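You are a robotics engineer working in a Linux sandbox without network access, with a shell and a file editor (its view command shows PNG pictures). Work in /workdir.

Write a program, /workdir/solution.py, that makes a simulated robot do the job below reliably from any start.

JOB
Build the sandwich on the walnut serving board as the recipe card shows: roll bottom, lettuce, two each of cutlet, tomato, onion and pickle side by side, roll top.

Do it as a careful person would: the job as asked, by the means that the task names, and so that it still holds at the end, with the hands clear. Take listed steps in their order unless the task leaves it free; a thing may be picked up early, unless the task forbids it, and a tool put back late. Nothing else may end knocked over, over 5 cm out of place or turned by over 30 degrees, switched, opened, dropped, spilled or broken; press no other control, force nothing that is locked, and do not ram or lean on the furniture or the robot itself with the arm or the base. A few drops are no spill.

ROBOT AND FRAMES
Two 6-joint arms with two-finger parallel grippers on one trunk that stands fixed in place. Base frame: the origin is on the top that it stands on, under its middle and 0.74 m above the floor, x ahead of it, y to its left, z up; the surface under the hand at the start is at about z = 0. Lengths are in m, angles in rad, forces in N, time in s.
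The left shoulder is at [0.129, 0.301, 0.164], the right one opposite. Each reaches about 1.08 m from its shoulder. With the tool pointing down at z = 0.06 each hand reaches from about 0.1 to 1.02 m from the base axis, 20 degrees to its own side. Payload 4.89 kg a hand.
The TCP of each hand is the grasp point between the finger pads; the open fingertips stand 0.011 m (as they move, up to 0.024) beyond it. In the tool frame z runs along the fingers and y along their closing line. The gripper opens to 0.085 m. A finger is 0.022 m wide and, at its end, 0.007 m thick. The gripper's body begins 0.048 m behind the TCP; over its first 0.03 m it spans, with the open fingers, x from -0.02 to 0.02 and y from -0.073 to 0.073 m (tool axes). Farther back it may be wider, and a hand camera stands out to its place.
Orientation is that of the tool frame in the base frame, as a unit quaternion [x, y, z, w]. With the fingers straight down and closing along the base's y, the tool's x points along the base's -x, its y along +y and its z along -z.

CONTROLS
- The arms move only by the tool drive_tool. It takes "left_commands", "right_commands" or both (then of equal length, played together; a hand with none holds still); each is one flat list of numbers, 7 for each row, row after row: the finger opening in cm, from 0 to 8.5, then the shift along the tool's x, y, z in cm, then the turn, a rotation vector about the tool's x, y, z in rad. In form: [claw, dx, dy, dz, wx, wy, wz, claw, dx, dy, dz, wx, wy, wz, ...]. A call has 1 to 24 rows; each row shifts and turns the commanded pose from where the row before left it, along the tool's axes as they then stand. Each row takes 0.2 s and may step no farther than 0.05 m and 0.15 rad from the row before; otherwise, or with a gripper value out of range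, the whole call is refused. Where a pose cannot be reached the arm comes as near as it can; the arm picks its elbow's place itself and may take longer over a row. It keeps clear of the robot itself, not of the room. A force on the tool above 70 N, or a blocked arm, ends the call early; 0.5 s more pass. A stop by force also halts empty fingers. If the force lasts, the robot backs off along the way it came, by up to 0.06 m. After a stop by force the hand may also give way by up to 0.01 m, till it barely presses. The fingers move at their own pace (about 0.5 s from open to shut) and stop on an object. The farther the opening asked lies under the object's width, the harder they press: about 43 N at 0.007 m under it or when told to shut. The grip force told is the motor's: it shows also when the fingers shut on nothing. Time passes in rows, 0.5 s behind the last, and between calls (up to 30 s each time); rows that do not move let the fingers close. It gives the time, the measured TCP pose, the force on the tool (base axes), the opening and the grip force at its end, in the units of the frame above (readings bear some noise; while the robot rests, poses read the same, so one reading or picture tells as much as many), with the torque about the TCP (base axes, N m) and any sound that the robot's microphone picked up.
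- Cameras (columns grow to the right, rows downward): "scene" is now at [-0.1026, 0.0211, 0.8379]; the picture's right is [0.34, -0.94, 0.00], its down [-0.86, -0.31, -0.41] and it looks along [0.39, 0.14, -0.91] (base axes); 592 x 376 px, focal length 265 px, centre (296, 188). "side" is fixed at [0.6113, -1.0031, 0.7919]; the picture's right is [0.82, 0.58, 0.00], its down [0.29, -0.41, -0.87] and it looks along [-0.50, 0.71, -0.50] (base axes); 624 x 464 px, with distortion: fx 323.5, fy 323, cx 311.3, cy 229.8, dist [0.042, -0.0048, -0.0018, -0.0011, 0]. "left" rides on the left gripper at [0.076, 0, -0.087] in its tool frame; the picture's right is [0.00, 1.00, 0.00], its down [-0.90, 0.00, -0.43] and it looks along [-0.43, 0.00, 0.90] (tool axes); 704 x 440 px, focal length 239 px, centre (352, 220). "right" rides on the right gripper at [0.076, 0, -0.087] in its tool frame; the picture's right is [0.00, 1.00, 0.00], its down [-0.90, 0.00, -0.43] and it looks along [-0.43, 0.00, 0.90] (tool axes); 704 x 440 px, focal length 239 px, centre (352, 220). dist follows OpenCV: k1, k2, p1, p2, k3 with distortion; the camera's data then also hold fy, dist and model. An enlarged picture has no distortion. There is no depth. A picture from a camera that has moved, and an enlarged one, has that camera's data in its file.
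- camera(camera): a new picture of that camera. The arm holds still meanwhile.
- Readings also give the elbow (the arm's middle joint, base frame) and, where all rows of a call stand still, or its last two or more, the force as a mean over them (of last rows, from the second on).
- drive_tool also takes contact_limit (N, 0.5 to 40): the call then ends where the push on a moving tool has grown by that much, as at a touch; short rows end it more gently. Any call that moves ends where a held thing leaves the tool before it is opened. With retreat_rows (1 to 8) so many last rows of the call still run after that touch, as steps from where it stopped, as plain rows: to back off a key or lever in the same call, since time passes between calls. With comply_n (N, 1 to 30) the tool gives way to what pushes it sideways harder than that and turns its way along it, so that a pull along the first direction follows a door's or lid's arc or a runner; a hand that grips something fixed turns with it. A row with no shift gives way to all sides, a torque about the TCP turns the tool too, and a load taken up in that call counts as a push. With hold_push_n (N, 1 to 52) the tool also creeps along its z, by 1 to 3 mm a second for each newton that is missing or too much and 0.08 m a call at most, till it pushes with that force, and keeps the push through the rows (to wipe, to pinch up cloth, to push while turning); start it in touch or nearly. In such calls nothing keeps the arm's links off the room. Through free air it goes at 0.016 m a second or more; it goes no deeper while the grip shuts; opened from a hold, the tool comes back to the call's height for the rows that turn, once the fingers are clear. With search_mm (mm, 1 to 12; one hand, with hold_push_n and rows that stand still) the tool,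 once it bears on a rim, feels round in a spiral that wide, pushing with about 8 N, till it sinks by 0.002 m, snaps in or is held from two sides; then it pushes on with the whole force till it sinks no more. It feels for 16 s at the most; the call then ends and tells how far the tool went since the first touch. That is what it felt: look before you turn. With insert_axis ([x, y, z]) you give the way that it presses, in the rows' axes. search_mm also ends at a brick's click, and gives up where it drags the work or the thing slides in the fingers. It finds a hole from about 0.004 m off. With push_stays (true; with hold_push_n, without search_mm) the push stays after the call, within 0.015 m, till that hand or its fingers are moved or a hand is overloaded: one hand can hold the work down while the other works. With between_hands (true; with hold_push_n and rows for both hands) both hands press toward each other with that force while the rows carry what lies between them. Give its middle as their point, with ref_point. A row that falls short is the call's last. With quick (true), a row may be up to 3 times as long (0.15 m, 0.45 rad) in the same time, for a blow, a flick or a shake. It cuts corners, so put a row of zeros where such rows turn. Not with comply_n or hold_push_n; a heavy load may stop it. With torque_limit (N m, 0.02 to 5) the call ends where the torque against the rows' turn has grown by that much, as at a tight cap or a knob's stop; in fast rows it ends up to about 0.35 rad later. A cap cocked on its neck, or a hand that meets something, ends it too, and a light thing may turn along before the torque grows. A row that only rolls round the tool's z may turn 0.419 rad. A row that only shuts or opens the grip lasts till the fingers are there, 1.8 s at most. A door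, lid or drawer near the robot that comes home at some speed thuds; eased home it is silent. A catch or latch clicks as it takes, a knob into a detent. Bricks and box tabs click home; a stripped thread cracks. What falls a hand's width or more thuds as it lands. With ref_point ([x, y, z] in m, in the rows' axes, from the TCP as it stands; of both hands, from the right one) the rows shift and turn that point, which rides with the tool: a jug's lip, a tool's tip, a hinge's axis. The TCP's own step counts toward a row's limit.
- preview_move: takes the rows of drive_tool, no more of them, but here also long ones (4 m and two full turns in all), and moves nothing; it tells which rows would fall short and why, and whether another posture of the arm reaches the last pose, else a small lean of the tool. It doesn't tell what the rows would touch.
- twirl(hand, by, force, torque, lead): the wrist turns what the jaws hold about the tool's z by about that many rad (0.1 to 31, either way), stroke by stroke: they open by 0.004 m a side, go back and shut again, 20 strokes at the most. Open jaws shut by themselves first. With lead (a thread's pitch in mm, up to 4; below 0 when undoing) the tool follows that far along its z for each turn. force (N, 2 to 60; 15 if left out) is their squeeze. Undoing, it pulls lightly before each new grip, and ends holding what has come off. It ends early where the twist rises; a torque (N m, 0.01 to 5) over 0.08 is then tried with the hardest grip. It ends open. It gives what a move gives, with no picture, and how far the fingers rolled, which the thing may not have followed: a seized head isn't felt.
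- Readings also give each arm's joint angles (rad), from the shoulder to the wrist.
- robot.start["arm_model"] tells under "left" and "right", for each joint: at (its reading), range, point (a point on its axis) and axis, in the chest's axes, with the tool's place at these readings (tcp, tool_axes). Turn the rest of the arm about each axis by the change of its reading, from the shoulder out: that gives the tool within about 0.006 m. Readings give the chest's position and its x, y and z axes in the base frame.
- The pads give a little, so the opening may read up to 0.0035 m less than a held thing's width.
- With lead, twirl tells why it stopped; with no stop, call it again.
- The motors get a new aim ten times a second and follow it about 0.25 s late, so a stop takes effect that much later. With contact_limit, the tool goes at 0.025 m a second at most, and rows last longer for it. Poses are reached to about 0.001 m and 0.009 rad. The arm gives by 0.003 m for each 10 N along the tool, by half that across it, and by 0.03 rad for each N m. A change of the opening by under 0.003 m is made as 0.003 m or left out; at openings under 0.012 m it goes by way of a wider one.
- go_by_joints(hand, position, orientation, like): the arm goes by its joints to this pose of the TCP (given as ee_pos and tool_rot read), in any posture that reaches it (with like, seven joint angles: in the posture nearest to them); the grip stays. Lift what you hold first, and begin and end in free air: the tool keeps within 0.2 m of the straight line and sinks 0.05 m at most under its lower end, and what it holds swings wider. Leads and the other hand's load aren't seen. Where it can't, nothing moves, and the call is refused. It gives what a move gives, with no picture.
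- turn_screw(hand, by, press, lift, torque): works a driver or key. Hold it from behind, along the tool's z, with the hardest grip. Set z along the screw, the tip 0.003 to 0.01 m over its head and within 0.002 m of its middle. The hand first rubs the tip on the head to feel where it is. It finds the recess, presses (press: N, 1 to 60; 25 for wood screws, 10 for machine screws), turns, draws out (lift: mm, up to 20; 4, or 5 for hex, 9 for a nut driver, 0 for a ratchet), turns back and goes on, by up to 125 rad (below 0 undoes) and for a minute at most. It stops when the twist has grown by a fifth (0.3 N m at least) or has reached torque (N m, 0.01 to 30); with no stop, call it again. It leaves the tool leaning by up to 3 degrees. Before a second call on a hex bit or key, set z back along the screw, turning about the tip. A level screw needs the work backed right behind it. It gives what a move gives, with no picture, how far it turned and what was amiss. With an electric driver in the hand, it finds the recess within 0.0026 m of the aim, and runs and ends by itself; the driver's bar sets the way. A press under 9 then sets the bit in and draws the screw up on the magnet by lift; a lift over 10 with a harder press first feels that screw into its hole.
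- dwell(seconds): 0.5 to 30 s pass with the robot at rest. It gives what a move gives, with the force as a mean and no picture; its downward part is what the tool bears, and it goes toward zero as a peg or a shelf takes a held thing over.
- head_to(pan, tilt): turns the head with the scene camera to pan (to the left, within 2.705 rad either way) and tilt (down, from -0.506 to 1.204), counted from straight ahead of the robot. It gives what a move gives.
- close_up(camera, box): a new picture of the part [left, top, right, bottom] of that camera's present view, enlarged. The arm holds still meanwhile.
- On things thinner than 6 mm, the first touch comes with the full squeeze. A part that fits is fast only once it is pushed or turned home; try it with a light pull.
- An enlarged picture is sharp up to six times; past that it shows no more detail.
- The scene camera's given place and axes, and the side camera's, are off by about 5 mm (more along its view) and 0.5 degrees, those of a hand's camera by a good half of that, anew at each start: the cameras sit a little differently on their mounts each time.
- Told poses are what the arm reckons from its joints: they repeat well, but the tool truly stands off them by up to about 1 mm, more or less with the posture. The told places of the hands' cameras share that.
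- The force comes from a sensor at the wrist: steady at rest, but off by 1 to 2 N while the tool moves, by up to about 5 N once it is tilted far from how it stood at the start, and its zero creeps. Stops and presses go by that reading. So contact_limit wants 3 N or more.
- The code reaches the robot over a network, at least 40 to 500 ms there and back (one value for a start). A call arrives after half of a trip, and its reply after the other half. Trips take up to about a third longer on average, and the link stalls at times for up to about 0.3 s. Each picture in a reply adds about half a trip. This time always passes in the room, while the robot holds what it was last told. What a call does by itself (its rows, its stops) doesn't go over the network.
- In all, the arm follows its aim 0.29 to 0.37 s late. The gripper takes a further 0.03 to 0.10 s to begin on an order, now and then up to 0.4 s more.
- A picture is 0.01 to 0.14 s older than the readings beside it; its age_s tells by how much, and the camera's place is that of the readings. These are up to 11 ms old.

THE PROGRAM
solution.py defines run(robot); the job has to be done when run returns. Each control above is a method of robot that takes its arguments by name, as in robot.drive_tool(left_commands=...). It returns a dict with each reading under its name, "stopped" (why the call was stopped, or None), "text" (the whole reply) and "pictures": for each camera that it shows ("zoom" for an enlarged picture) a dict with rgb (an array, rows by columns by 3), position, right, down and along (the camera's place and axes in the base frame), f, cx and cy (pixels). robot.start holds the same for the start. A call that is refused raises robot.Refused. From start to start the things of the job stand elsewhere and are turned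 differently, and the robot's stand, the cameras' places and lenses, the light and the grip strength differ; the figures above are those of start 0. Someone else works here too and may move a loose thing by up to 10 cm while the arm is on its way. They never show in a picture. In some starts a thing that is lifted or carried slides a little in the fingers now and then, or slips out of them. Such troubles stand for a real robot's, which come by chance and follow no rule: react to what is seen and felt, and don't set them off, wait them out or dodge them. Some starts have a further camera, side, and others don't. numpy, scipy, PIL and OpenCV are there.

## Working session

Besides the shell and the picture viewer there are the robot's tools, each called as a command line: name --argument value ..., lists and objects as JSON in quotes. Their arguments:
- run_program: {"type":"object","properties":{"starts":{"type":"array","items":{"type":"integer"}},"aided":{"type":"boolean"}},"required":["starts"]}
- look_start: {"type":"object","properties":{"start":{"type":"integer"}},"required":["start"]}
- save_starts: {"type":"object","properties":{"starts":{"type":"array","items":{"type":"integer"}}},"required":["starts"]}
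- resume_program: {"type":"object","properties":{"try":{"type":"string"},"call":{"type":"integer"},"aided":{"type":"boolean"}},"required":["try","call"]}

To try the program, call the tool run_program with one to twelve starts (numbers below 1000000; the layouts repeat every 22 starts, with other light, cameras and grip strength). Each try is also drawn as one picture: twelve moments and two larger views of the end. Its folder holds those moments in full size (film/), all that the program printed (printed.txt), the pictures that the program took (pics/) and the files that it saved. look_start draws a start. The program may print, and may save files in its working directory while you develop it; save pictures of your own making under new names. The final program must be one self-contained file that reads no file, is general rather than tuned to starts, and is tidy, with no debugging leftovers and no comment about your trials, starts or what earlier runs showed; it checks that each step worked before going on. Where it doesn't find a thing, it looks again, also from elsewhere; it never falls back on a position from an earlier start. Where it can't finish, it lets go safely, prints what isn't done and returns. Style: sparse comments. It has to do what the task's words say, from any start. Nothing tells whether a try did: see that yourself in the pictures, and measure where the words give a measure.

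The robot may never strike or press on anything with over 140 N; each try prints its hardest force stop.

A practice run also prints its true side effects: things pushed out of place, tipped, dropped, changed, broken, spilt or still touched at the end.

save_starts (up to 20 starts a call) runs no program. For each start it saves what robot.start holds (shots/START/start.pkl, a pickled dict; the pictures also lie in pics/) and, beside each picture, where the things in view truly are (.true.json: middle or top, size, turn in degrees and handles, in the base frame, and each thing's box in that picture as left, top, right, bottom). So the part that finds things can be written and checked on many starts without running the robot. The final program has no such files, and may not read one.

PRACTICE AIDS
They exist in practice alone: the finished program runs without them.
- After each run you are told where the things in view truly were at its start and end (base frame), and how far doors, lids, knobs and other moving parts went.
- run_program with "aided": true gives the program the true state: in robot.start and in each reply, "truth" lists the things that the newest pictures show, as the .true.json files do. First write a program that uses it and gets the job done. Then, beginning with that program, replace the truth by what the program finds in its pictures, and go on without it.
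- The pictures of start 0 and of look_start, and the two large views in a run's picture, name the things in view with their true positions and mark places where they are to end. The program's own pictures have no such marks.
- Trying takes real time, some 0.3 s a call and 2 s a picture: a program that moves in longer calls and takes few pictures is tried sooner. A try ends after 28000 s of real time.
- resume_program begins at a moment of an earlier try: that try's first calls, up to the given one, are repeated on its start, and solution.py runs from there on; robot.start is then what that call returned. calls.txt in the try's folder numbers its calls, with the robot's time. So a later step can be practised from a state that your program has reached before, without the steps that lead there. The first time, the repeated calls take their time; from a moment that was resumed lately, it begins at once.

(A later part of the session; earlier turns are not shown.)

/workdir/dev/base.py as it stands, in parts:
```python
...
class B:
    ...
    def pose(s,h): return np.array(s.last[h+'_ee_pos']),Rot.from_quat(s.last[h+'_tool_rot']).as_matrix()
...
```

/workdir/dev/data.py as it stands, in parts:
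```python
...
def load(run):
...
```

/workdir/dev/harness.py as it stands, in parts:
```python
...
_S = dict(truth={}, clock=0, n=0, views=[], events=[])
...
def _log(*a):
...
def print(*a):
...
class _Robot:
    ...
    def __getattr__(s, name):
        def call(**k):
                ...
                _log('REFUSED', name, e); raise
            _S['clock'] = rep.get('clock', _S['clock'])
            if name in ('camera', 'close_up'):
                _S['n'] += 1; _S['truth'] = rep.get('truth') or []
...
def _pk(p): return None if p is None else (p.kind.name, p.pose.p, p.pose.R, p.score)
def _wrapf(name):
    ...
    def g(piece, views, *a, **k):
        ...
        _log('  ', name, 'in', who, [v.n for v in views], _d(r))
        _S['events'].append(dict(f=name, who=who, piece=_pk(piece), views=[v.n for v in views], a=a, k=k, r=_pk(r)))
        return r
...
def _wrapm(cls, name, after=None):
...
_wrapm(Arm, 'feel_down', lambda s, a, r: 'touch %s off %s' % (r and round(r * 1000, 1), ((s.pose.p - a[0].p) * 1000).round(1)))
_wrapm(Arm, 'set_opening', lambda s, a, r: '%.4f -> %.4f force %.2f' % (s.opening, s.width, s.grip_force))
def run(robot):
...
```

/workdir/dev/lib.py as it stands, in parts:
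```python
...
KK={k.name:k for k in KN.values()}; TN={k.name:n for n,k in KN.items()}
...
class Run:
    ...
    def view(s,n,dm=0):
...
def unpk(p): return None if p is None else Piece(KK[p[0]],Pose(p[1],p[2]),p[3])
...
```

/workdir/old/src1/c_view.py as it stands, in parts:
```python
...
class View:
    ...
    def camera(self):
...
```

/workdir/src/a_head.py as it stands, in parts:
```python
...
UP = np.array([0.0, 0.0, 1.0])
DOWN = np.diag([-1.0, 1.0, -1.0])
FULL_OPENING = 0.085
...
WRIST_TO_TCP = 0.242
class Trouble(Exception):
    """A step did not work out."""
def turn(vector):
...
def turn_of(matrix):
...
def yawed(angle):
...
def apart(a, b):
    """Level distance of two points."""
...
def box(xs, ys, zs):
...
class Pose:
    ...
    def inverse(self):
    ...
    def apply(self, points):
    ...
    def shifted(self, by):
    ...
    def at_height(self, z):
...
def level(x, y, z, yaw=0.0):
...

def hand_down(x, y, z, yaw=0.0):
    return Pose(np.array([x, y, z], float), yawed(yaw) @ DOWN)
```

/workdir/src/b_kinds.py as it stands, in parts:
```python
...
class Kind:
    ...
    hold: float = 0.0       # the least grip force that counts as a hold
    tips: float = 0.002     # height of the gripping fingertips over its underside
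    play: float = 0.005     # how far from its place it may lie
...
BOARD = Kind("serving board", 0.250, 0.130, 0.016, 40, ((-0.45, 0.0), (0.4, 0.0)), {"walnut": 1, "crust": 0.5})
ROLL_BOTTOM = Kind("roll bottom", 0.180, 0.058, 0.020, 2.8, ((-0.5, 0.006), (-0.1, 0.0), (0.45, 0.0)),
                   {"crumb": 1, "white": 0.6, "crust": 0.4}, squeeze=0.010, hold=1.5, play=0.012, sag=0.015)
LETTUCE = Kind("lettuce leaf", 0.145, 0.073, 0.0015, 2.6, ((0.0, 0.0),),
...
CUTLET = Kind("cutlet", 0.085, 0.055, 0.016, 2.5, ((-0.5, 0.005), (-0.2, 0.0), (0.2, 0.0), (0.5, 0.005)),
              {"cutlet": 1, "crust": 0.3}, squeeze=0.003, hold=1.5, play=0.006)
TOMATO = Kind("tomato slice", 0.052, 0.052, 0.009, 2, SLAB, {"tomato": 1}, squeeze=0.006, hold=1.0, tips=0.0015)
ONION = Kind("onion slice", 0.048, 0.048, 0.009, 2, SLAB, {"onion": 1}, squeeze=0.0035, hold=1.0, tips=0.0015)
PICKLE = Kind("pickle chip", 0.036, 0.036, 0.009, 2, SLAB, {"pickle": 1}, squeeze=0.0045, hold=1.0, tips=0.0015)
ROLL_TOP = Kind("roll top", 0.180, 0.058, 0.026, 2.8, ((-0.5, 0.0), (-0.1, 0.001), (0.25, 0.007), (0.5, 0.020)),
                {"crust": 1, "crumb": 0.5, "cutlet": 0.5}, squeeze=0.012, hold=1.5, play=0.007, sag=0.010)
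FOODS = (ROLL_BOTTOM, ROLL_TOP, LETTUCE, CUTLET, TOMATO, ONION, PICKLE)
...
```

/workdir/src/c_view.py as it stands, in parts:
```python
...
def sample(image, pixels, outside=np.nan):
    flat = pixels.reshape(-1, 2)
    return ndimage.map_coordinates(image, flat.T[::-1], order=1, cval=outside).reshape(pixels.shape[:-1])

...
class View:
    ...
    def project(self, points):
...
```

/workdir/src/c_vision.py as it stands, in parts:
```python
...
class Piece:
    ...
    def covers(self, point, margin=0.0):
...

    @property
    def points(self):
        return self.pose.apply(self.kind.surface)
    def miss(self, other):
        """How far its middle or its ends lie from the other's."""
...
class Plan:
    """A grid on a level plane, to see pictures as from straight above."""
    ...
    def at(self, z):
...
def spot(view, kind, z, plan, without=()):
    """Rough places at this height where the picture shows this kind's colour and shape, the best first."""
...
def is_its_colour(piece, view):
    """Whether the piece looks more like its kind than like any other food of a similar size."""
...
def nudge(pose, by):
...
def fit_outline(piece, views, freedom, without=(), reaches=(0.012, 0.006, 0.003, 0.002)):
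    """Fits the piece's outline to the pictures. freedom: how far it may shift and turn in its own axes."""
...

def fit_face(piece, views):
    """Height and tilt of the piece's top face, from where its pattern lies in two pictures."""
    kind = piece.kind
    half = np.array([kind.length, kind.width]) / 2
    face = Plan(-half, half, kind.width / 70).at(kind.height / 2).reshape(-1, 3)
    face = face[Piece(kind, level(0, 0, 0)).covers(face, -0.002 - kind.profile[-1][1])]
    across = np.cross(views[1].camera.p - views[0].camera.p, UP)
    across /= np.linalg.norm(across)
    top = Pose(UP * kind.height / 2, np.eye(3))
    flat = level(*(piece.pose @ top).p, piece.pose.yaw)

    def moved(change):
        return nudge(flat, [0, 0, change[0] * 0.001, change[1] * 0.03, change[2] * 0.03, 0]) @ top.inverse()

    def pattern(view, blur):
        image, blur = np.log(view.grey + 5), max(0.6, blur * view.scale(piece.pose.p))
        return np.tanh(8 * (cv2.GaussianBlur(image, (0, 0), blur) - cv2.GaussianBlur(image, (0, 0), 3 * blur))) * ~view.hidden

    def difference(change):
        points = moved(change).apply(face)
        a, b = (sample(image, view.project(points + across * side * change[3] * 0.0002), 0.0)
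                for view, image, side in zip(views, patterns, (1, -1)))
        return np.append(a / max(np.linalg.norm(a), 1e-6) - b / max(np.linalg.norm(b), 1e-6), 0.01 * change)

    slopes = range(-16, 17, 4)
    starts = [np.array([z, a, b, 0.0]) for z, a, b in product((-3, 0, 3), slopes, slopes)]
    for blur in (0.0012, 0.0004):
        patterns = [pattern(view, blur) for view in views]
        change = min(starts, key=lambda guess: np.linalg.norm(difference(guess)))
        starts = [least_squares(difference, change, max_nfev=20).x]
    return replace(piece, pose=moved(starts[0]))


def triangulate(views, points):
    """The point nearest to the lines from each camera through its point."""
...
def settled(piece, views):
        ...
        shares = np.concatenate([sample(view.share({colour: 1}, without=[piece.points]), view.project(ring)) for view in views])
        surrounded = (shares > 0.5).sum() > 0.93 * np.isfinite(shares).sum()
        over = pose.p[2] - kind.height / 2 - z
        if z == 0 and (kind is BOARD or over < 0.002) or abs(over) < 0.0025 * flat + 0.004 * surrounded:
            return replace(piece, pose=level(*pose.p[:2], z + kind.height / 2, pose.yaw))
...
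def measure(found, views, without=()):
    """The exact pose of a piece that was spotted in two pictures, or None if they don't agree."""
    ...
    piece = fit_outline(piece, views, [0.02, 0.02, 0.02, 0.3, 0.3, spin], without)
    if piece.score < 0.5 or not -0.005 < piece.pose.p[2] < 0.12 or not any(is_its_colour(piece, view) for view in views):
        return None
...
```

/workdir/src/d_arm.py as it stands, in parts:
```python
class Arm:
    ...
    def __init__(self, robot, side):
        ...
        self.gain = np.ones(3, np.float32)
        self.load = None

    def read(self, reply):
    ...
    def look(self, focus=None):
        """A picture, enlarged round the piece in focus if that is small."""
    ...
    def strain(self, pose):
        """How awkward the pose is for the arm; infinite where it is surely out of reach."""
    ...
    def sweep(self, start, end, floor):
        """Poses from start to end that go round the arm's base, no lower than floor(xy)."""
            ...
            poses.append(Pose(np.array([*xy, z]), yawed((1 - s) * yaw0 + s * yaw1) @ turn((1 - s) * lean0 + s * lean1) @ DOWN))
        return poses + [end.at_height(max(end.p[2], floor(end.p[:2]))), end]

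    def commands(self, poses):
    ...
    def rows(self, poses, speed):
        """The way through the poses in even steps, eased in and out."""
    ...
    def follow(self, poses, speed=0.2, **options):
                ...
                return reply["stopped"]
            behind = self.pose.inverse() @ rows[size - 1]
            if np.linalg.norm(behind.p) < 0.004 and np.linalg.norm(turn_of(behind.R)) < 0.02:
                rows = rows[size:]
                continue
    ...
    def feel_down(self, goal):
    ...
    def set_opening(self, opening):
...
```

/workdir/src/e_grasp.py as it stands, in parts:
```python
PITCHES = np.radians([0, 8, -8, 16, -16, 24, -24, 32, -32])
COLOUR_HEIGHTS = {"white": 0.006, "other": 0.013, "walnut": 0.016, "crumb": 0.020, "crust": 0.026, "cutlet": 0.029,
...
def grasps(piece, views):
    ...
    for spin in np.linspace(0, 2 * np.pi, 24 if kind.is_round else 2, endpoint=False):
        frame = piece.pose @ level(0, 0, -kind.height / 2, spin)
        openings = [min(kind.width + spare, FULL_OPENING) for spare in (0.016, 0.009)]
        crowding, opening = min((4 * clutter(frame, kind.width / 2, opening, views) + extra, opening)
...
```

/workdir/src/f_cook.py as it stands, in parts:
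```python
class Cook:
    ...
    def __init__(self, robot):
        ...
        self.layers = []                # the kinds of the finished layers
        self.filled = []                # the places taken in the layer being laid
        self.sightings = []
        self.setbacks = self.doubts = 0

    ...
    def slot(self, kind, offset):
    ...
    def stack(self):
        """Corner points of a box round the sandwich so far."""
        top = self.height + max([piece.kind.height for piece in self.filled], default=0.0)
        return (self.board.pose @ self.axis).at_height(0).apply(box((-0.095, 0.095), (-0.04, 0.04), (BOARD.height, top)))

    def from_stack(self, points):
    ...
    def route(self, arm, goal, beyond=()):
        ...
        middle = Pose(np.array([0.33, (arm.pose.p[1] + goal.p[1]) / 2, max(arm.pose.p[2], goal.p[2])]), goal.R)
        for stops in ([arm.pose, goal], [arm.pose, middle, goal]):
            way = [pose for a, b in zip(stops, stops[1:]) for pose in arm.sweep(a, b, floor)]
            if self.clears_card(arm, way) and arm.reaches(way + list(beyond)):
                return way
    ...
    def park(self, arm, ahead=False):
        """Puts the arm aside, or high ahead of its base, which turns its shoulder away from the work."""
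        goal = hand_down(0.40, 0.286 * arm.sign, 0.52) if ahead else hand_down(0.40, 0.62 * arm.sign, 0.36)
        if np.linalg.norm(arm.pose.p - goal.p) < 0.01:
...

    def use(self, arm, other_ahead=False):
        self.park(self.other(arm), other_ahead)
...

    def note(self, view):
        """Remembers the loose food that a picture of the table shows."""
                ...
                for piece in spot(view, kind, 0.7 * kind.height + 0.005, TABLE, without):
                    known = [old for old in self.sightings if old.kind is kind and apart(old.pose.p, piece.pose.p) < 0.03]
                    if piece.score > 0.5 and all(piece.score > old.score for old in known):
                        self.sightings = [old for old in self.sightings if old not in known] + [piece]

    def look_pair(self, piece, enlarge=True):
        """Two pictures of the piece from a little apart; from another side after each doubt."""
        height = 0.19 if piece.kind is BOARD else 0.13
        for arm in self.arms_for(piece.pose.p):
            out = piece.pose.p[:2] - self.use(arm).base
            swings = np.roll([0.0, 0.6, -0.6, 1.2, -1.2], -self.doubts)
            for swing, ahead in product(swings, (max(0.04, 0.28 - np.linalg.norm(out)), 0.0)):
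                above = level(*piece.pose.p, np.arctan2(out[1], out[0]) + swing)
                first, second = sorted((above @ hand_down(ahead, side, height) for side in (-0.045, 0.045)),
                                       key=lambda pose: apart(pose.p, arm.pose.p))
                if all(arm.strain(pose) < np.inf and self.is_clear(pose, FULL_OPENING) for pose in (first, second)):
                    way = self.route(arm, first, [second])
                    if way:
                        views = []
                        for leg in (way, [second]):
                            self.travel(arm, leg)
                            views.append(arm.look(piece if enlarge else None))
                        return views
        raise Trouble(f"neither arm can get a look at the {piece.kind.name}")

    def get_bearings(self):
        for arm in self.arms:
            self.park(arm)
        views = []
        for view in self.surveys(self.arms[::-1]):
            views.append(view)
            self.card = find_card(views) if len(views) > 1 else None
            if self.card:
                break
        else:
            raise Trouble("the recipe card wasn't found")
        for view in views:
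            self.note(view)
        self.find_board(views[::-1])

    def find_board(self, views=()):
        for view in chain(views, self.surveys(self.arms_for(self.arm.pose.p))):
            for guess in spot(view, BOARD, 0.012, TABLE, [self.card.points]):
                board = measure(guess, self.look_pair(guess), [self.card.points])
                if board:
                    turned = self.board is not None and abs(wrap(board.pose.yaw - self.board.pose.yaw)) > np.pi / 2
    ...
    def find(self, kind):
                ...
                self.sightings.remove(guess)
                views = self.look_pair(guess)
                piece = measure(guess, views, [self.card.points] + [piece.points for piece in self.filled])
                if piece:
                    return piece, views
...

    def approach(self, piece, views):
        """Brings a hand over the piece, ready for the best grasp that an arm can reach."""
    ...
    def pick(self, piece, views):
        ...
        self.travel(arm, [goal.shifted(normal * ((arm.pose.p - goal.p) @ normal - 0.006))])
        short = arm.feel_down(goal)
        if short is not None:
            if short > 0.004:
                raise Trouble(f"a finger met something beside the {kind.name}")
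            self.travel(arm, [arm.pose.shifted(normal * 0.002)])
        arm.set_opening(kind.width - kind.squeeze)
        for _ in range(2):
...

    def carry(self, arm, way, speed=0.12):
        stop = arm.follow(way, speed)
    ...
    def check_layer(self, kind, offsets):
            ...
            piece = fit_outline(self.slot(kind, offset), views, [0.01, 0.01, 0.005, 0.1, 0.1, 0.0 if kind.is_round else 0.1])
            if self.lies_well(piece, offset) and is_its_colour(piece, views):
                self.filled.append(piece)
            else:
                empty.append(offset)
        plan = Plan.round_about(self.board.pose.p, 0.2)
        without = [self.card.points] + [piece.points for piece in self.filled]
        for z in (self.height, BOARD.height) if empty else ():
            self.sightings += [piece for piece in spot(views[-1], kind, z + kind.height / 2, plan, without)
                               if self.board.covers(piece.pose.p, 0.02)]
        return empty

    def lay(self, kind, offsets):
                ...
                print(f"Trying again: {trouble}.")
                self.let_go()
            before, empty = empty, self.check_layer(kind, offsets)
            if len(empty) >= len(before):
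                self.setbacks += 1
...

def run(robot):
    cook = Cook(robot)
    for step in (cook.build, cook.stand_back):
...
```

```bash
cd /workdir && python3 - <<'EOF'
p='src/c_vision.py'; s=open(p).read()
a=s.index('def fit_face'); b=s.index('def triangulate')
s=s[:a]+'''def fit_face(piece, views):
    """Height and tilt of the piece's top face, from where its pattern lies in two pictures."""
    kind = piece.kind
    half = np.array([kind.length, kind.width]) / 2
    face = Plan(-half, half, kind.width / 70).at(kind.height / 2)
    inside = Piece(kind, level(0, 0, 0)).covers(face, -0.0025 - kind.profile[-1][1])
    across = np.cross(views[1].camera.p - views[0].camera.p, UP)
    across /= np.linalg.norm(across)
    top = Pose(UP * kind.height / 2, np.eye(3))
    flat = level(*(piece.pose @ top).p, piece.pose.yaw)

    def moved(change):
        return nudge(flat, [0, 0, change[0] * 0.001, change[1] * 0.03, change[2] * 0.03, 0]) @ top.inverse()

    def pattern(view, points):
        grey = np.log(sample(view.grey, view.project(points), 0.0) + 5) * inside
        fine, coarse = (cv2.GaussianBlur(grey, (0, 0), size)[inside] / cv2.GaussianBlur(inside * 1.0, (0, 0), size)[inside]
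                        for size in (blur, 3 * blur))
        detail = np.tanh((fine - coarse) / max(np.std(fine - coarse), 1e-6))
        return detail / max(np.linalg.norm(detail), 1e-6)

    def difference(change):
        points, slip = moved(change).apply(face), across * change[3] * 0.0002
        return np.append(pattern(views[0], points + slip) - pattern(views[1], points - slip), 0.01 * change)

    slopes = range(-12, 13, 6)
    starts = [np.array([z, a, b, 0.0]) for z, a, b in product((-3, 0, 3), slopes, slopes)]
    for blur in (2.0, 0.8):
        change = min(starts, key=lambda guess: np.linalg.norm(difference(guess)))
        starts = [least_squares(difference, change, max_nfev=20).x]
    return replace(piece, pose=moved(starts[0]))


'''+s[b:]
s=s.replace('''        surrounded = (shares > 0.5).sum() > 0.93 * np.isfinite(shares).sum()
''','''        share = (shares > 0.5).sum() / max(np.isfinite(shares).sum(), 1)
''').replace("abs(over) < 0.0025 * flat + 0.004 * surrounded:","abs(over) < 0.0025 * (flat and share > 0.15) + 0.004 * (share > 0.93):")
open(p,'w').write(s)
EOF
cd dev; export OMP_NUM_THREADS=1; time python3 ev1.py '009_*' '010_*' && python3 ev2.py | grep -v "MISM\|None \[" | cut -c1-130
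```

```text
     009_start8 [8, 10] [ 0.7  1.   4.4  0.3  1.7  1.2  5.3 20.6  4.4 20.6] 0.01 0 [0.9100000262260437, 0.9200000166893005]
     010_start17 [8, 10] [ 0.8  1.5  3.8 -0.2  1.1  1.5  4.7 20.6  3.8 20.6] 0.01 0 [0.8899999856948853, 0.9200000166893005]
     010_start19 [5, 6] [-1.3 -3.3  1.3  0.1  2.3  3.   3.1 23.1  1.3 23.1] 0.01 0 [0.8899999856948853, 0.8899999856948853]
roll bottom 12 mean [-0.3 -0.   0.8 -0.   2.3  4.4  1.7 14.4  0.8  5.4] 
                 max [ 1.4  3.3  4.4  0.8  3.9  9.9  5.3 23.1  4.4 23.1]
roll top 8 mean [-0.5 -0.1  0.  -0.   0.3  5.7 -1.1  1.1  0.   0. ] 
                 max [ 1.9  1.4  0.   0.5  2.9 15.7  2.4  8.6  0.   0. ]
lettuce leaf 12 mean [ 0.1  0.4  0.5 -0.1  0.5  0.   0.5  0.   0.5  0. ] 
                 max [1.4 2.6 2.7 0.6 2.7 0.  2.7 0.  2.7 0. ]
     010_start17 [50, 52] [ 1.6 -0.3  0.1 -7.9  0.1  3.  -0.3 -5.4  0.1 -5.4] 0.019 20 [0.9800000190734863, 0.9800000190734863]
     010_start19 [28, 30] [ 1.5  1.   2.6 -1.7 -0.2  7.7  2.8 10.3  2.6 10.3] 0.021 0 [0.9300000071525574, 0.9100000262260437]
     010_start20 [24, 26] [-0.7 -0.1  1.1 -1.3  1.  -1.4  0.8 -6.4  1.1 -6.4] 0.017 27 [0.9100000262260437, 0.8799999952316284]
     010_start20 [41, 43] [-0.  -0.1  0.8 -0.9  0.8 -2.8  0.7 -5.4  0.8 -5.4] 0.017 26 [0.9399999976158142, 0.9800000190734863]
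     010_start20 [50, 52] [-0.8  0.4 -0.8 -1.9 -0.8 -0.7 -1.1 -5.4 -0.8 -5.4] 0.017 26 [0.8999999761581421, 0.8799999952316284]
     010_start20 [59, 61] [ 1.1  0.7 -2.9 -1.2 -0.1 -1.4 -3.4 -5.3 -2.9 -5.3] 0.017 26 [0.9599999785423279, 0.9399999976158142]
     010_start20 [68, 70] [-1.   1.1 -1.1 -1.5 -1.1 -0.7 -1.4 -5.4 -1.1 -5.4] 0.017 26 [0.8700000047683716, 0.8999999761581421]
cutlet 30 mean [-0.   0.1 -0.1 -2.  -0.1  1.8 -0.3 -0.9 -0.1 -0.9] 
                 max [ 2.2  2.   2.9  7.9  1.9  7.7  3.4 10.3  2.9 10.3]
     009_start8 [40, 42] [-0.7  0.3 -0.2 -0.  -0.1  1.4 -0.  10.3 -0.2 10.3] 0.011 0 [0.8799999952316284, 0.9599999785423279]
     010_start3 [53, 55] [-0.7  1.3 -3.2  0.  -0.   0.3 -2.7 20.6 -3.2 20.6] 0.011 0 [0.9200000166893005, 0.9700000286102295]
tomato slice 26 mean [-0.1 -0.2 -0.6  0.   0.3  2.7  0.1  2.1 -0.6  1.2] 
                 max [ 1.6  1.3  3.2  0.   1.1  6.8  2.7 23.1  3.2 20.6]
     010_start17 [91, 93] [ 0.3 -1.3  2.9 -0.   0.6  3.4  4.  23.1  2.9 23.1] 0.005 0 [0.7300000190734863, 0.8600000143051147]
onion slice 26 mean [ 0.1 -0.3 -0.3  0.   0.1  4.7  0.2  2.1 -0.3  0.8] 
                 max [ 1.5  1.4  2.9  0.   2.  10.8  4.  23.1  2.9 23.1]
     010_start3 [119, 121] [ 0.4  0.4 -0.4 -0.  -0.3  4.2 -0.2 10.3 -0.4 10.3] 0.076 0 [0.9700000286102295, 0.9700000286102295]
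pickle chip 27 mean [-0.1 -0.2 -0.5  0.  -0.5  9.6 -0.1  3.  -0.5  0.4] 
                 max [ 1.2  2.7  0.7  0.   5.1 24.1  2.2 14.6  0.7 10.3]
serving board 11 mean [-0.2 -0.1  0.  -0.1  0.   0.   0.   0.   0.   0. ] 
                 max [2.3 1.1 0.  0.4 0.  0.  0.  0.  0.  0. ]
tomato slice [92.1 95.4 95.6 96.1 96.5]
   tilted 010_start6 10 10.303093941149447 [-0.2 -0.4 -0.7]
onion slice [45.1 55.6 66.4 77.1 86.4]
   tilted 010_start14 12 10.31353671868723 [-0.3 -0.9  0.7]
pickle chip [ 0.  56.2 76.  96.6 98.9]
   tilted 010_start13 19 20.62557364417067 [ 0.1 -0.9  0.7]
real	0m48.732s
user	1m33.057s
sys	0m1.460s
```

```bash
cd /workdir && sed -i 's/map_coordinates(image, flat.T\[::-1\], order=1, cval=outside)/map_coordinates(image, flat.T[::-1], float, order=1, cval=outside)/' src/c_view.py && sed -i 's/np.round(o\[.sc.\],2).tolist()/np.array(o["sc"])*100/' dev/ev2.py && cd dev; export OMP_NUM_THREADS=1; time python3 ev1.py '009_*' '010_*' && python3 ev2.py | grep -v "MISM\|None \[" | cut -c1-130
```

```text
     009_start8 [8, 10] [-0.4  1.2  8.9 -0.   1.7  1.2  9.5 14.4  8.9 14.4] 0.01 0 [91.5 91.7]
     010_start17 [8, 10] [ 0.1  0.8  7.8 -0.1  1.1  1.5  8.3 14.7  7.8 14.7] 0.01 0 [88.5 91.8]
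     010_start19 [5, 6] [-0.7 -2.9  2.6  0.4  2.3  3.   4.9 29.5  2.6 29.5] 0.01 0 [89.4 89.3]
     010_start3 [5, 6] [-3.9 -2.1  2.1  1.8  3.   3.2  4.1 27.8  2.1 27.8] 0.01 0 [85.9 88. ]
roll bottom 12 mean [-0.7 -0.1  1.8  0.1  2.3  4.4  2.1 12.8  1.8  7.2] 
                 max [ 3.9  2.9  8.9  1.8  3.9  9.9  9.5 29.5  8.9 29.5]
roll top 8 mean [-0.6 -0.2  0.  -0.   0.3  5.7 -1.2  1.6  0.   0. ] 
                 max [ 1.8  1.3  0.   0.4  2.9 15.7  2.2  4.   0.   0. ]
lettuce leaf 12 mean [ 0.1  0.4  0.5 -0.1  0.5  0.   0.5  0.   0.5  0. ] 
                 max [1.4 2.6 2.7 0.6 2.7 0.  2.7 0.  2.7 0. ]
     010_start19 [28, 30] [ 1.3  1.1  1.3 -1.4 -0.2  7.7  1.4  9.1  1.3  9.1] 0.021 0 [92.7 91.3]
cutlet 30 mean [-0.   0.  -0.4 -2.1 -0.1  1.8 -0.4  0.7 -0.4  0.2] 
                 max [1.9 2.  1.7 6.6 1.9 7.7 1.7 9.1 1.7 9.1]
     010_start3 [53, 55] [-0.9  1.6 -4.9  0.  -0.   0.3 -3.8 32.2 -4.9 32.2] 0.011 0 [91.9 96.6]
tomato slice 26 mean [-0.1 -0.2 -0.7  0.   0.3  2.7 -0.3  2.3 -0.7  1.2] 
                 max [ 1.6  1.6  4.9  0.   1.1  6.8  3.8 32.2  4.9 32.2]
     010_start17 [91, 93] [ 0.2 -1.4  3.9 -0.   0.6  3.4  4.5 17.2  3.9 17.2] 0.005 0 [72.8 86.1]
onion slice 26 mean [ 0.1 -0.3 -0.3  0.   0.1  4.7  0.1  1.6 -0.3  0.7] 
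                 max [ 1.5  1.4  3.9  0.   2.  10.8  4.5 17.2  3.9 17.2]
pickle chip 27 mean [-0.1 -0.2 -0.5  0.  -0.5  9.6  0.   0.6 -0.5  0. ] 
                 max [ 1.2  2.7  0.5  0.   5.1 24.1  1.1  1.8  0.5  0.2]
serving board 11 mean [-0.2 -0.1  0.  -0.1  0.   0.   0.   0.   0.   0. ] 
                 max [2.3 1.1 0.  0.4 0.  0.  0.  0.  0.  0. ]
tomato slice [92.1 95.4 95.6 96.1 96.5]
   tilted 010_start6 10 9.782846150199944 [-0.2 -0.3 -0.3]
onion slice [45.1 55.6 66.4 77.1 86.4]
   tilted 010_start14 12 11.875575468572617 [-0.4 -0.9  0.4]
pickle chip [ 0.  56.2 76.  96.6 98.9]
   tilted 010_start13 19 19.24737615773761 [ 0.2 -0.9 -0.2]
real	0m57.685s
user	1m52.592s
sys	0m1.328s
```

```bash
cd /workdir && python3 - <<'EOF'
p='src/c_vision.py'; s=open(p).read()
a=s.index('    slopes = range(-12, 13, 6)'); b=s.index('def triangulate')
s=s[:a]+'''    def mismatch(change):
        return np.sum(difference(change) ** 2)

    slopes = range(-12, 13, 6)
    changes = [np.array([z, a, b, 0.0]) for z, a, b in product((-3, 0, 3), slopes, slopes)]
    for blur, count in ((2.0, 5), (0.8, 3)):
        changes = [least_squares(difference, change, max_nfev=12).x for change in sorted(changes, key=mismatch)[:count]]
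    best = min(changes, key=mismatch)
    return replace(piece, pose=moved(best), score=mismatch(best))


'''+s[b:]
open(p,'w').write(s)
EOF
cd dev; export OMP_NUM_THREADS=1; time python3 ev1.py '009_*' '010_*' && python3 - <<'EOF'
from lib import *
O=pickle.load(open('ev1.pkl','rb'))
for k in KK.values():
    L=[(o['f'][3],np.degrees(unpk(o['f']).pose.tilt)-o['t'].get('tilt',0),(o['f'][1][2]-o['t']['centre'][2])*1e3) for o in O if o['kind']==k.name and o['f'] and o['t']]
    if L: print(k.name,' '.join('%.2f:%.0f/%.0f'%x for x in sorted(L)))
EOF
```

```text
roll bottom 0.23:1/-1 0.48:0/-0 0.56:0/2 0.63:0/1 0.81:15/8 0.96:14/9 1.04:14/9 1.14:3/2 1.18:4/2 1.21:1/0 1.37:27/4 1.48:12/0
roll top 0.09:7/-2 0.12:1/-2 0.14:1/-1 0.18:4/0 0.18:1/-1 0.21:2/-2 0.27:1/-1 0.73:2/-1
cutlet 0.08:8/0 0.08:0/-0 0.09:-0/-1 0.09:1/-1 0.11:-0/-0 0.12:-0/-2 0.12:-0/-1 0.13:1/-0 0.13:-0/-2 0.14:0/0 0.15:2/0 0.15:-1/-1 0.16:2/1 0.16:2/-1 0.17:-1/0 0.19:-1/0 0.19:-1/-1 0.19:-0/-1 0.19:0/0 0.21:1/-0 0.21:1/-1 0.21:1/0 0.21:1/-0 0.23:0/-1 0.24:1/-0 0.32:1/-0 0.33:0/0 0.43:1/-1 0.43:1/0 0.66:2/-0
tomato slice 0.01:0/-1 0.01:1/-0 0.01:0/-1 0.02:0/0 0.02:1/0 0.02:0/0 0.02:1/0 0.03:0/-0 0.04:0/0 0.05:0/-1 0.05:0/-0 0.06:0/1 0.06:1/-0 0.06:0/-1 0.07:0/0 0.07:1/0 0.07:1/0 0.09:0/-0 0.09:1/0 0.10:0/-0 0.10:0/0 0.11:0/1 0.13:0/-0 0.15:-0/-0 0.17:0/-0 1.42:33/-5
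onion slice 0.00:0/-1 0.00:0/0 0.00:0/-1 0.00:0/0 0.00:0/0 0.00:1/0 0.00:0/-1 0.00:0/0 0.01:1/-0 0.01:1/0 0.01:0/-1 0.01:-0/0 0.01:0/-1 0.01:1/-0 0.01:0/0 0.02:0/0 0.02:0/0 0.02:0/-1 0.02:0/-1 0.03:1/1 0.04:0/1 0.06:0/0 0.08:1/-1 0.10:1/-1 0.56:10/1 0.76:4/-0
pickle chip 0.01:0/-0 0.03:0/0 0.03:0/0 0.03:0/-0 0.04:0/1 0.04:0/-1 0.04:0/0 0.05:0/-1 0.05:1/-0 0.05:0/0 0.06:0/1 0.06:1/0 0.07:1/-0 0.08:0/0 0.11:0/-0 0.13:1/1 0.16:2/1 0.20:2/1 0.22:1/0 0.23:0/-1 0.23:1/-1 0.24:0/-1 0.28:1/1 0.34:1/0 0.35:0/-0 0.38:4/1 0.54:2/-0
real	1m44.292s
user	3m21.349s
sys	0m1.535s
```

```bash
cd /workdir && python3 - <<'EOF'
def edit(p,*pairs):
    s=open(p).read()
    for a,b in pairs:
        assert s.count(a)==1,(p,a,s.count(a))
        s=s.replace(a,b)
    open(p,'w').write(s)
def between(p,a,b,new):
    s=open(p).read(); i=s.index(a); j=s.index(b,i) if b else len(s); open(p,'w').write(s[:i]+new+s[j:])
edit('src/c_vision.py',("    return replace(piece, pose=moved(best), score=mismatch(best))\n","    return replace(piece, pose=moved(best)) if mismatch(best) < 0.55 else piece\n"),("0.004 * (share > 0.93)","0.005 * (share > 0.93)"))
edit('src/b_kinds.py',("tips: float = 0.002 ","tips: float = 0.0025"),("squeeze=0.003, hold=1.5, play=0.006","squeeze=0.0036, hold=1.8, play=0.006"),
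     ("squeeze=0.006, hold=1.0, tips=0.0015","squeeze=0.006, hold=1.2"),("squeeze=0.0035, hold=1.0, tips=0.0015","squeeze=0.0035, hold=1.2"),("squeeze=0.0045, hold=1.0, tips=0.0015","squeeze=0.0045, hold=1.2"),
     ("squeeze=0.010, hold=1.5, play=0.012","squeeze=0.011, hold=1.4, play=0.012"),("squeeze=0.012, hold=1.5, play=0.007","squeeze=0.012, hold=1.4, play=0.007"))
edit('src/d_arm.py',("        self.load = None\n","        self.load = self.taken_at = None\n"),
("""        return poses + [end.at_height(max(end.p[2], floor(end.p[:2]))), end]
""","""        poses += [end.at_height(max(end.p[2], floor(end.p[:2]))), end]
        return [b for a, b in zip([start] + poses, poses) if b is end or not a.is_near(b, 1e-4, 1e-3)]
"""),
("""            behind = self.pose.inverse() @ rows[size - 1]
            if np.linalg.norm(behind.p) < 0.004 and np.linalg.norm(turn_of(behind.R)) < 0.02:
""","""            if self.pose.is_near(rows[size - 1], 0.004, 0.02):
"""))
edit('src/a_head.py',("""    @property
    def yaw(self):""","""    def is_near(self, other, distance, angle):
        return np.linalg.norm(self.p - other.p) < distance and np.linalg.norm(turn_of(self.R.T @ other.R)) < angle

    @property
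    def yaw(self):"""),
("""def hand_down(""","""def leaning(roll, pitch):
    return Pose(np.zeros(3), turn([roll, pitch, 0.0]))


def hand_down("""))
edit('src/e_grasp.py',("PITCHES = ","MOST_ROLL = 0.28\nPITCHES = "),
("""        frame = piece.pose @ level(0, 0, -kind.height / 2, spin)
""","""        frame = piece.pose @ level(0, 0, 0, spin)
        slant = np.arcsin(frame.R[2, 1])
        excess = slant - np.clip(slant, -MOST_ROLL, MOST_ROLL)
        frame = frame @ leaning(-excess, 0) @ level(0, 0, -(kind.height + kind.width * abs(np.sin(excess))) / 2)
"""))

p='src/f_cook.py'
edit(p,("""        self.sightings = []
        self.setbacks""","""        self.laid = set()               # the places of that layer where a piece was let go
        self.tried = []                 # the grasps that failed in that layer
        self.sightings = []
        self.setbacks"""),
('''        """Corner points of a box round the sandwich so far."""
        top = self.height + max([piece.kind.height for piece in self.filled], default=0.0)
        return (self.board.pose @ self.axis).at_height(0).apply(box((-0.095, 0.095), (-0.04, 0.04), (BOARD.height, top)))
''','''        """Corner points of a hull round the sandwich so far."""
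        top = self.height + max([piece.kind.height for piece in self.filled], default=0.0)
        corners = [box((-0.095, 0.095), (-0.04, 0.04), (BOARD.height, min(top, 0.04))), box((-0.09, 0.09), (-0.03, 0.03), [top])]
        return (self.board.pose @ self.axis).at_height(0).apply(np.vstack(corners))
'''),
("""        for stops in ([arm.pose, goal], [arm.pose, middle, goal]):
            way = [pose for a, b in zip(stops, stops[1:]) for pose in arm.sweep(a, b, floor)]
""","""        aside = arm.pose.shifted(-0.03 * self.toward_other(arm, arm.pose.p) + 0.02 * UP)
        crowded = apart(arm.pose.p, self.other(arm).base) < 0.35
        for lead, stops in [([], [arm.pose, goal]), ([], [arm.pose, middle, goal])] + [([aside], [aside, goal])] * int(crowded):
            way = lead + [pose for a, b in zip(stops, stops[1:]) for pose in arm.sweep(a, b, floor)]
"""),
("""    def use(self, arm""","""    def toward_other(self, arm, point):
        way = np.append(self.other(arm).base - point[:2], 0.0)
        return way / np.linalg.norm(way)

    def use(self, arm"""),
("hand_down(0.40, 0.286 * arm.sign, 0.52)","hand_down(0.40, 0.286 * arm.sign, 0.64)"))
between(p,"    def look_pair(","    def get_bearings",'''    def look_pair(self, piece, enlarge=True):
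        """Two pictures of the piece from a little apart; from another side after each doubt."""
        height = 0.19 if piece.kind is BOARD else 0.13
        for arm in self.arms_for(piece.pose.p):
            out = piece.pose.p[:2] - self.use(arm).base
            inward = np.arcsin(np.clip((0.26 - np.linalg.norm(out)) / (height + WRIST_TO_TCP), 0.0, 0.5))
            swings = np.roll([0.0, 0.6, -0.6, 1.2, -1.2], -self.doubts)
            for pitch, swing in product((inward, inward + 0.2 if inward else -0.3), swings):
                about = level(*piece.pose.p, np.arctan2(out[1], out[0]) + swing) @ leaning(0, pitch)
                first, second = sorted((about @ hand_down(0.04, side, height) for side in (-0.045, 0.045)),
                                       key=lambda pose: apart(pose.p, arm.pose.p))
                if all(arm.strain(pose) < np.inf and self.is_clear(pose, FULL_OPENING) for pose in (first, second)):
                    way = self.route(arm, first, [second])
                    if way:
                        views = []
                        for leg in (way, [second]):
                            self.travel(arm, leg)
                            views.append(arm.look(piece if enlarge else None))
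                        return views
        raise Trouble(f"neither arm can get a look at the {piece.kind.name}")

    def look_past_glare(self, piece, views):
        """A further picture from round about the piece, away from the first of the views, which has the worst glare."""
        arm = self.arm
        about = Pose(piece.pose.p, views[-1].tool.R @ DOWN)
        poses = [about @ leaning(roll, pitch) @ about.inverse() @ view.tool
                 for view in views for roll, pitch in ((0.4, 0), (-0.4, 0), (0, 0.4), (0, -0.4))]
        for pose in sorted(poses, key=lambda pose: pose.tilt / 8 - np.linalg.norm(pose.p - views[0].tool.p)):
            if (min(np.linalg.norm(pose.p - view.tool.p) for view in views) > 0.045 and pose.tilt < 0.7
                    and arm.strain(pose) < np.inf and self.is_clear(pose, FULL_OPENING)):
                way = self.route(arm, pose)
                if way:
                    self.travel(arm, way)
                    return arm.look(piece)
        return None

    def inspect(self, guess, without):
        """The exact pose of the piece near the guess, or None, and the two pictures that show it best."""
        def clarity(view):
            return found[view].score if found[view] else 0.0

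        found = {view: spot_near(view, guess, without) for view in self.look_pair(guess)}
        views = sorted(found, key=clarity)
        while guess.kind.is_round and len(views) < 4 and found[views[-1]] and clarity(views[-2]) < 0.7:
            view = self.look_past_glare(found[views[-1]], views)
            if view is None:
                break
            found[view] = spot_near(view, guess, without)
            views = sorted(found, key=clarity)
        views = views[-2:]
        return measure([found[view] for view in views], views, without) if found[views[0]] else None, views

''')
edit(p,("board = measure(guess, self.look_pair(guess), [self.card.points])","board, _ = self.inspect(guess, [self.card.points])"),
("""                views = self.look_pair(guess)
                piece = measure(guess, views, [self.card.points] + [piece.points for piece in self.filled])
""","""                piece, views = self.inspect(guess, [self.card.points] + [piece.points for piece in self.filled])
"""))
between(p,"    def approach(","    def carry(",'''    def effort(self, arm, grasp):
        """How ill a grasp suits this arm."""
        tried = sum(grasp.pose.is_near(old.pose, 0.03, 0.7) for old in self.tried)
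        crowded = apart(grasp.pose.p, self.other(arm).base) < 0.3
        return grasp.cost + arm.strain(grasp.pose) + 0.4 * tried + 0.6 * (arm is not self.arm) + 0.8 * crowded

    def approach(self, piece, views):
        """Brings a hand over the piece, ready for the best grasp that an arm can reach with room to spare."""
        options = [grasp for grasp in grasps(piece, views) if self.is_clear(grasp.pose, grasp.opening, 0.006)]
        back = piece.pose.R[:, 2] * (piece.kind.height + 0.014 + max(0.0, -piece.kind.tips))
        efforts = {arm: {grasp: self.effort(arm, grasp) for grasp in options} for arm in self.arms}
        arms = sorted(self.arms, key=lambda arm: min(efforts[arm].values(), default=0.0))
        for limit, arm, other_ahead in product((2.5, 10.0), arms, (False, True)):
            if other_ahead and apart(piece.pose.p, self.other(arm).base) > 0.35:
                continue
            for grasp in sorted((grasp for grasp in options if efforts[arm][grasp] < limit), key=efforts[arm].get)[:int(8 * limit)]:
                toward = 0.006 * self.toward_other(arm, grasp.pose.p)
                room = [grasp.pose.shifted(yawed(side) @ toward + UP * z) for side, z in ((1, 0), (-1, 0), (-1, 0.07), (1, 0.07))]
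                way = self.route(self.use(arm, other_ahead), grasp.pose.shifted(back), room)
                if way:
                    arm.opening = grasp.opening
                    self.travel(arm, way)
                    return arm, grasp
        raise Trouble(f"neither arm reaches the {piece.kind.name}")

    def pick(self, piece, views):
        kind = piece.kind
        arm, grasp = self.approach(piece, views)
        self.tried.append(grasp)
        freedom = [0.002, 0.002, 0, 0, 0, 0.0 if kind.is_round else 0.02]
        seen = fit_outline(piece, [arm.look()], freedom, reaches=(0.008, 0.004, 0.003))
        if seen.score < 0.4 or seen.miss(piece) > 0.006:
            raise Trouble(f"the {kind.name} is no longer where it was")
        goal = seen.pose @ piece.pose.inverse() @ grasp.pose
        normal = piece.pose.R[:, 2]
        self.travel(arm, [goal.shifted(normal * ((arm.pose.p - goal.p) @ normal - 0.006))])
        short = arm.feel_down(goal)
        if short is not None:
            if short > 0.004:
                raise Trouble(f"a finger met something beside the {kind.name}")
            self.travel(arm, [arm.pose.shifted(normal * 0.002)])
        arm.grip(kind)
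        arm.load = replace(seen, pose=arm.pose.inverse() @ seen.pose)
        arm.taken_at = arm.pose
        self.carry(arm, [arm.pose.shifted(normal * (0.02 + kind.sag))], 0.05)

''')
s=open('src/d_arm.py').read().rstrip('\n')+'''

    def grip(self, kind):
        """Closes on a piece, and anew a little farther each time, till it is held lightly."""
        for more in np.linspace(0, 1, 4):
            if more:
                self.set_opening(kind.width + 0.004)
            self.set_opening(kind.width - kind.squeeze * (1 + more))
            if self.grip_force >= kind.hold:
                return
        raise Trouble(f"the fingers didn't get hold of the {kind.name}")


'''
open('src/d_arm.py','w').write(s)
edit(p,("""        arm.feel_down(goal)
        self.release(arm)

    def release""","""        arm.feel_down(goal)
        self.release(arm)
        self.laid.add(offset)
        self.tried = []

    def release"""),
("is_its_colour(piece, views):","any(is_its_colour(piece, view) for view in views):"),
("""        for z in (self.height, BOARD.height) if empty else ():
            self.sightings += [piece for piece in spot(views[-1], kind, z + kind.height / 2, plan, without)
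                               if self.board.covers(piece.pose.p, 0.02)]
""","""        for view, z in product(views, (self.height, BOARD.height)) if empty else ():
            for piece in spot(view, kind, z + kind.height / 2, plan, without):
                if self.board.covers(piece.pose.p, 0.02):
                    self.remember(piece)
        for offset in self.laid.intersection(empty):
            self.remember(replace(self.slot(kind, offset), score=1.0))
        self.laid.difference_update(empty)
"""),
("""                    known = [old for old in self.sightings if old.kind is kind and apart(old.pose.p, piece.pose.p) < 0.03]
                    if piece.score > 0.5 and all(piece.score > old.score for old in known):
                        self.sightings = [old for old in self.sightings if old not in known] + [piece]
""","""                    self.remember(piece)
"""),
("""    def note(self, view):""","""    def remember(self, piece):
        known = [old for old in self.sightings if old.kind is piece.kind and apart(old.pose.p, piece.pose.p) < 0.03]
        if piece.score > 0.45 and all(piece.score > old.score for old in known):
            self.sightings = [old for old in self.sightings if old not in known] + [piece]

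    def note(self, view):"""),
("""                self.filled.append(piece)
                empty.remove(offset)
""","""                self.filled.append(piece)
                self.laid.add(offset)
                empty.remove(offset)
"""),
("""                self.let_go()
            before""","""                self.let_go()
                self.remember(piece)
            before"""),
("        self.filled = []\n\n    def build","        self.filled, self.laid = [], set()\n\n    def build"))

edit('dev/harness.py',("""_S['events'].append(dict(f=name, who=who, piece=_pk(piece),""","""_S['events'].append(dict(f=name, who=who, piece=_pk(piece[0] if isinstance(piece, list) else piece),"""),
("            _S['clock'] = rep.get('clock', _S['clock'])\n","            _S['clock'] = rep.get('clock', _S['clock']); _S['rep'] = rep\n"),
("'%.4f -> %.4f force %.2f' % (s.opening, s.width, s.grip_force)","'%.4f -> %.4f force %.2f fz %.1f' % (s.opening, s.width, s.grip_force, _S['rep'][s.side + '_ft_force'][2])"),
("def run(robot):\n","""_wrapm(Cook, 'look_past_glare', lambda s, a, r: r and 'view %d tilt %.2f' % (r.n, r.tool.tilt))
_sn = spot_near
def spot_near(view, guess, without=()):
    r = _sn(view, guess, without)
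    if r is None or r.score < 0.7: _log('   spot_near', view.n, guess.kind.name, (guess.pose.p * 1000).round(), r and round(float(r.score), 2))
    return r
def run(robot):
"""))
EOF
dev/mk.sh dev/harness.py; rm -f log.txt
```

```text
1287 solution.py
```

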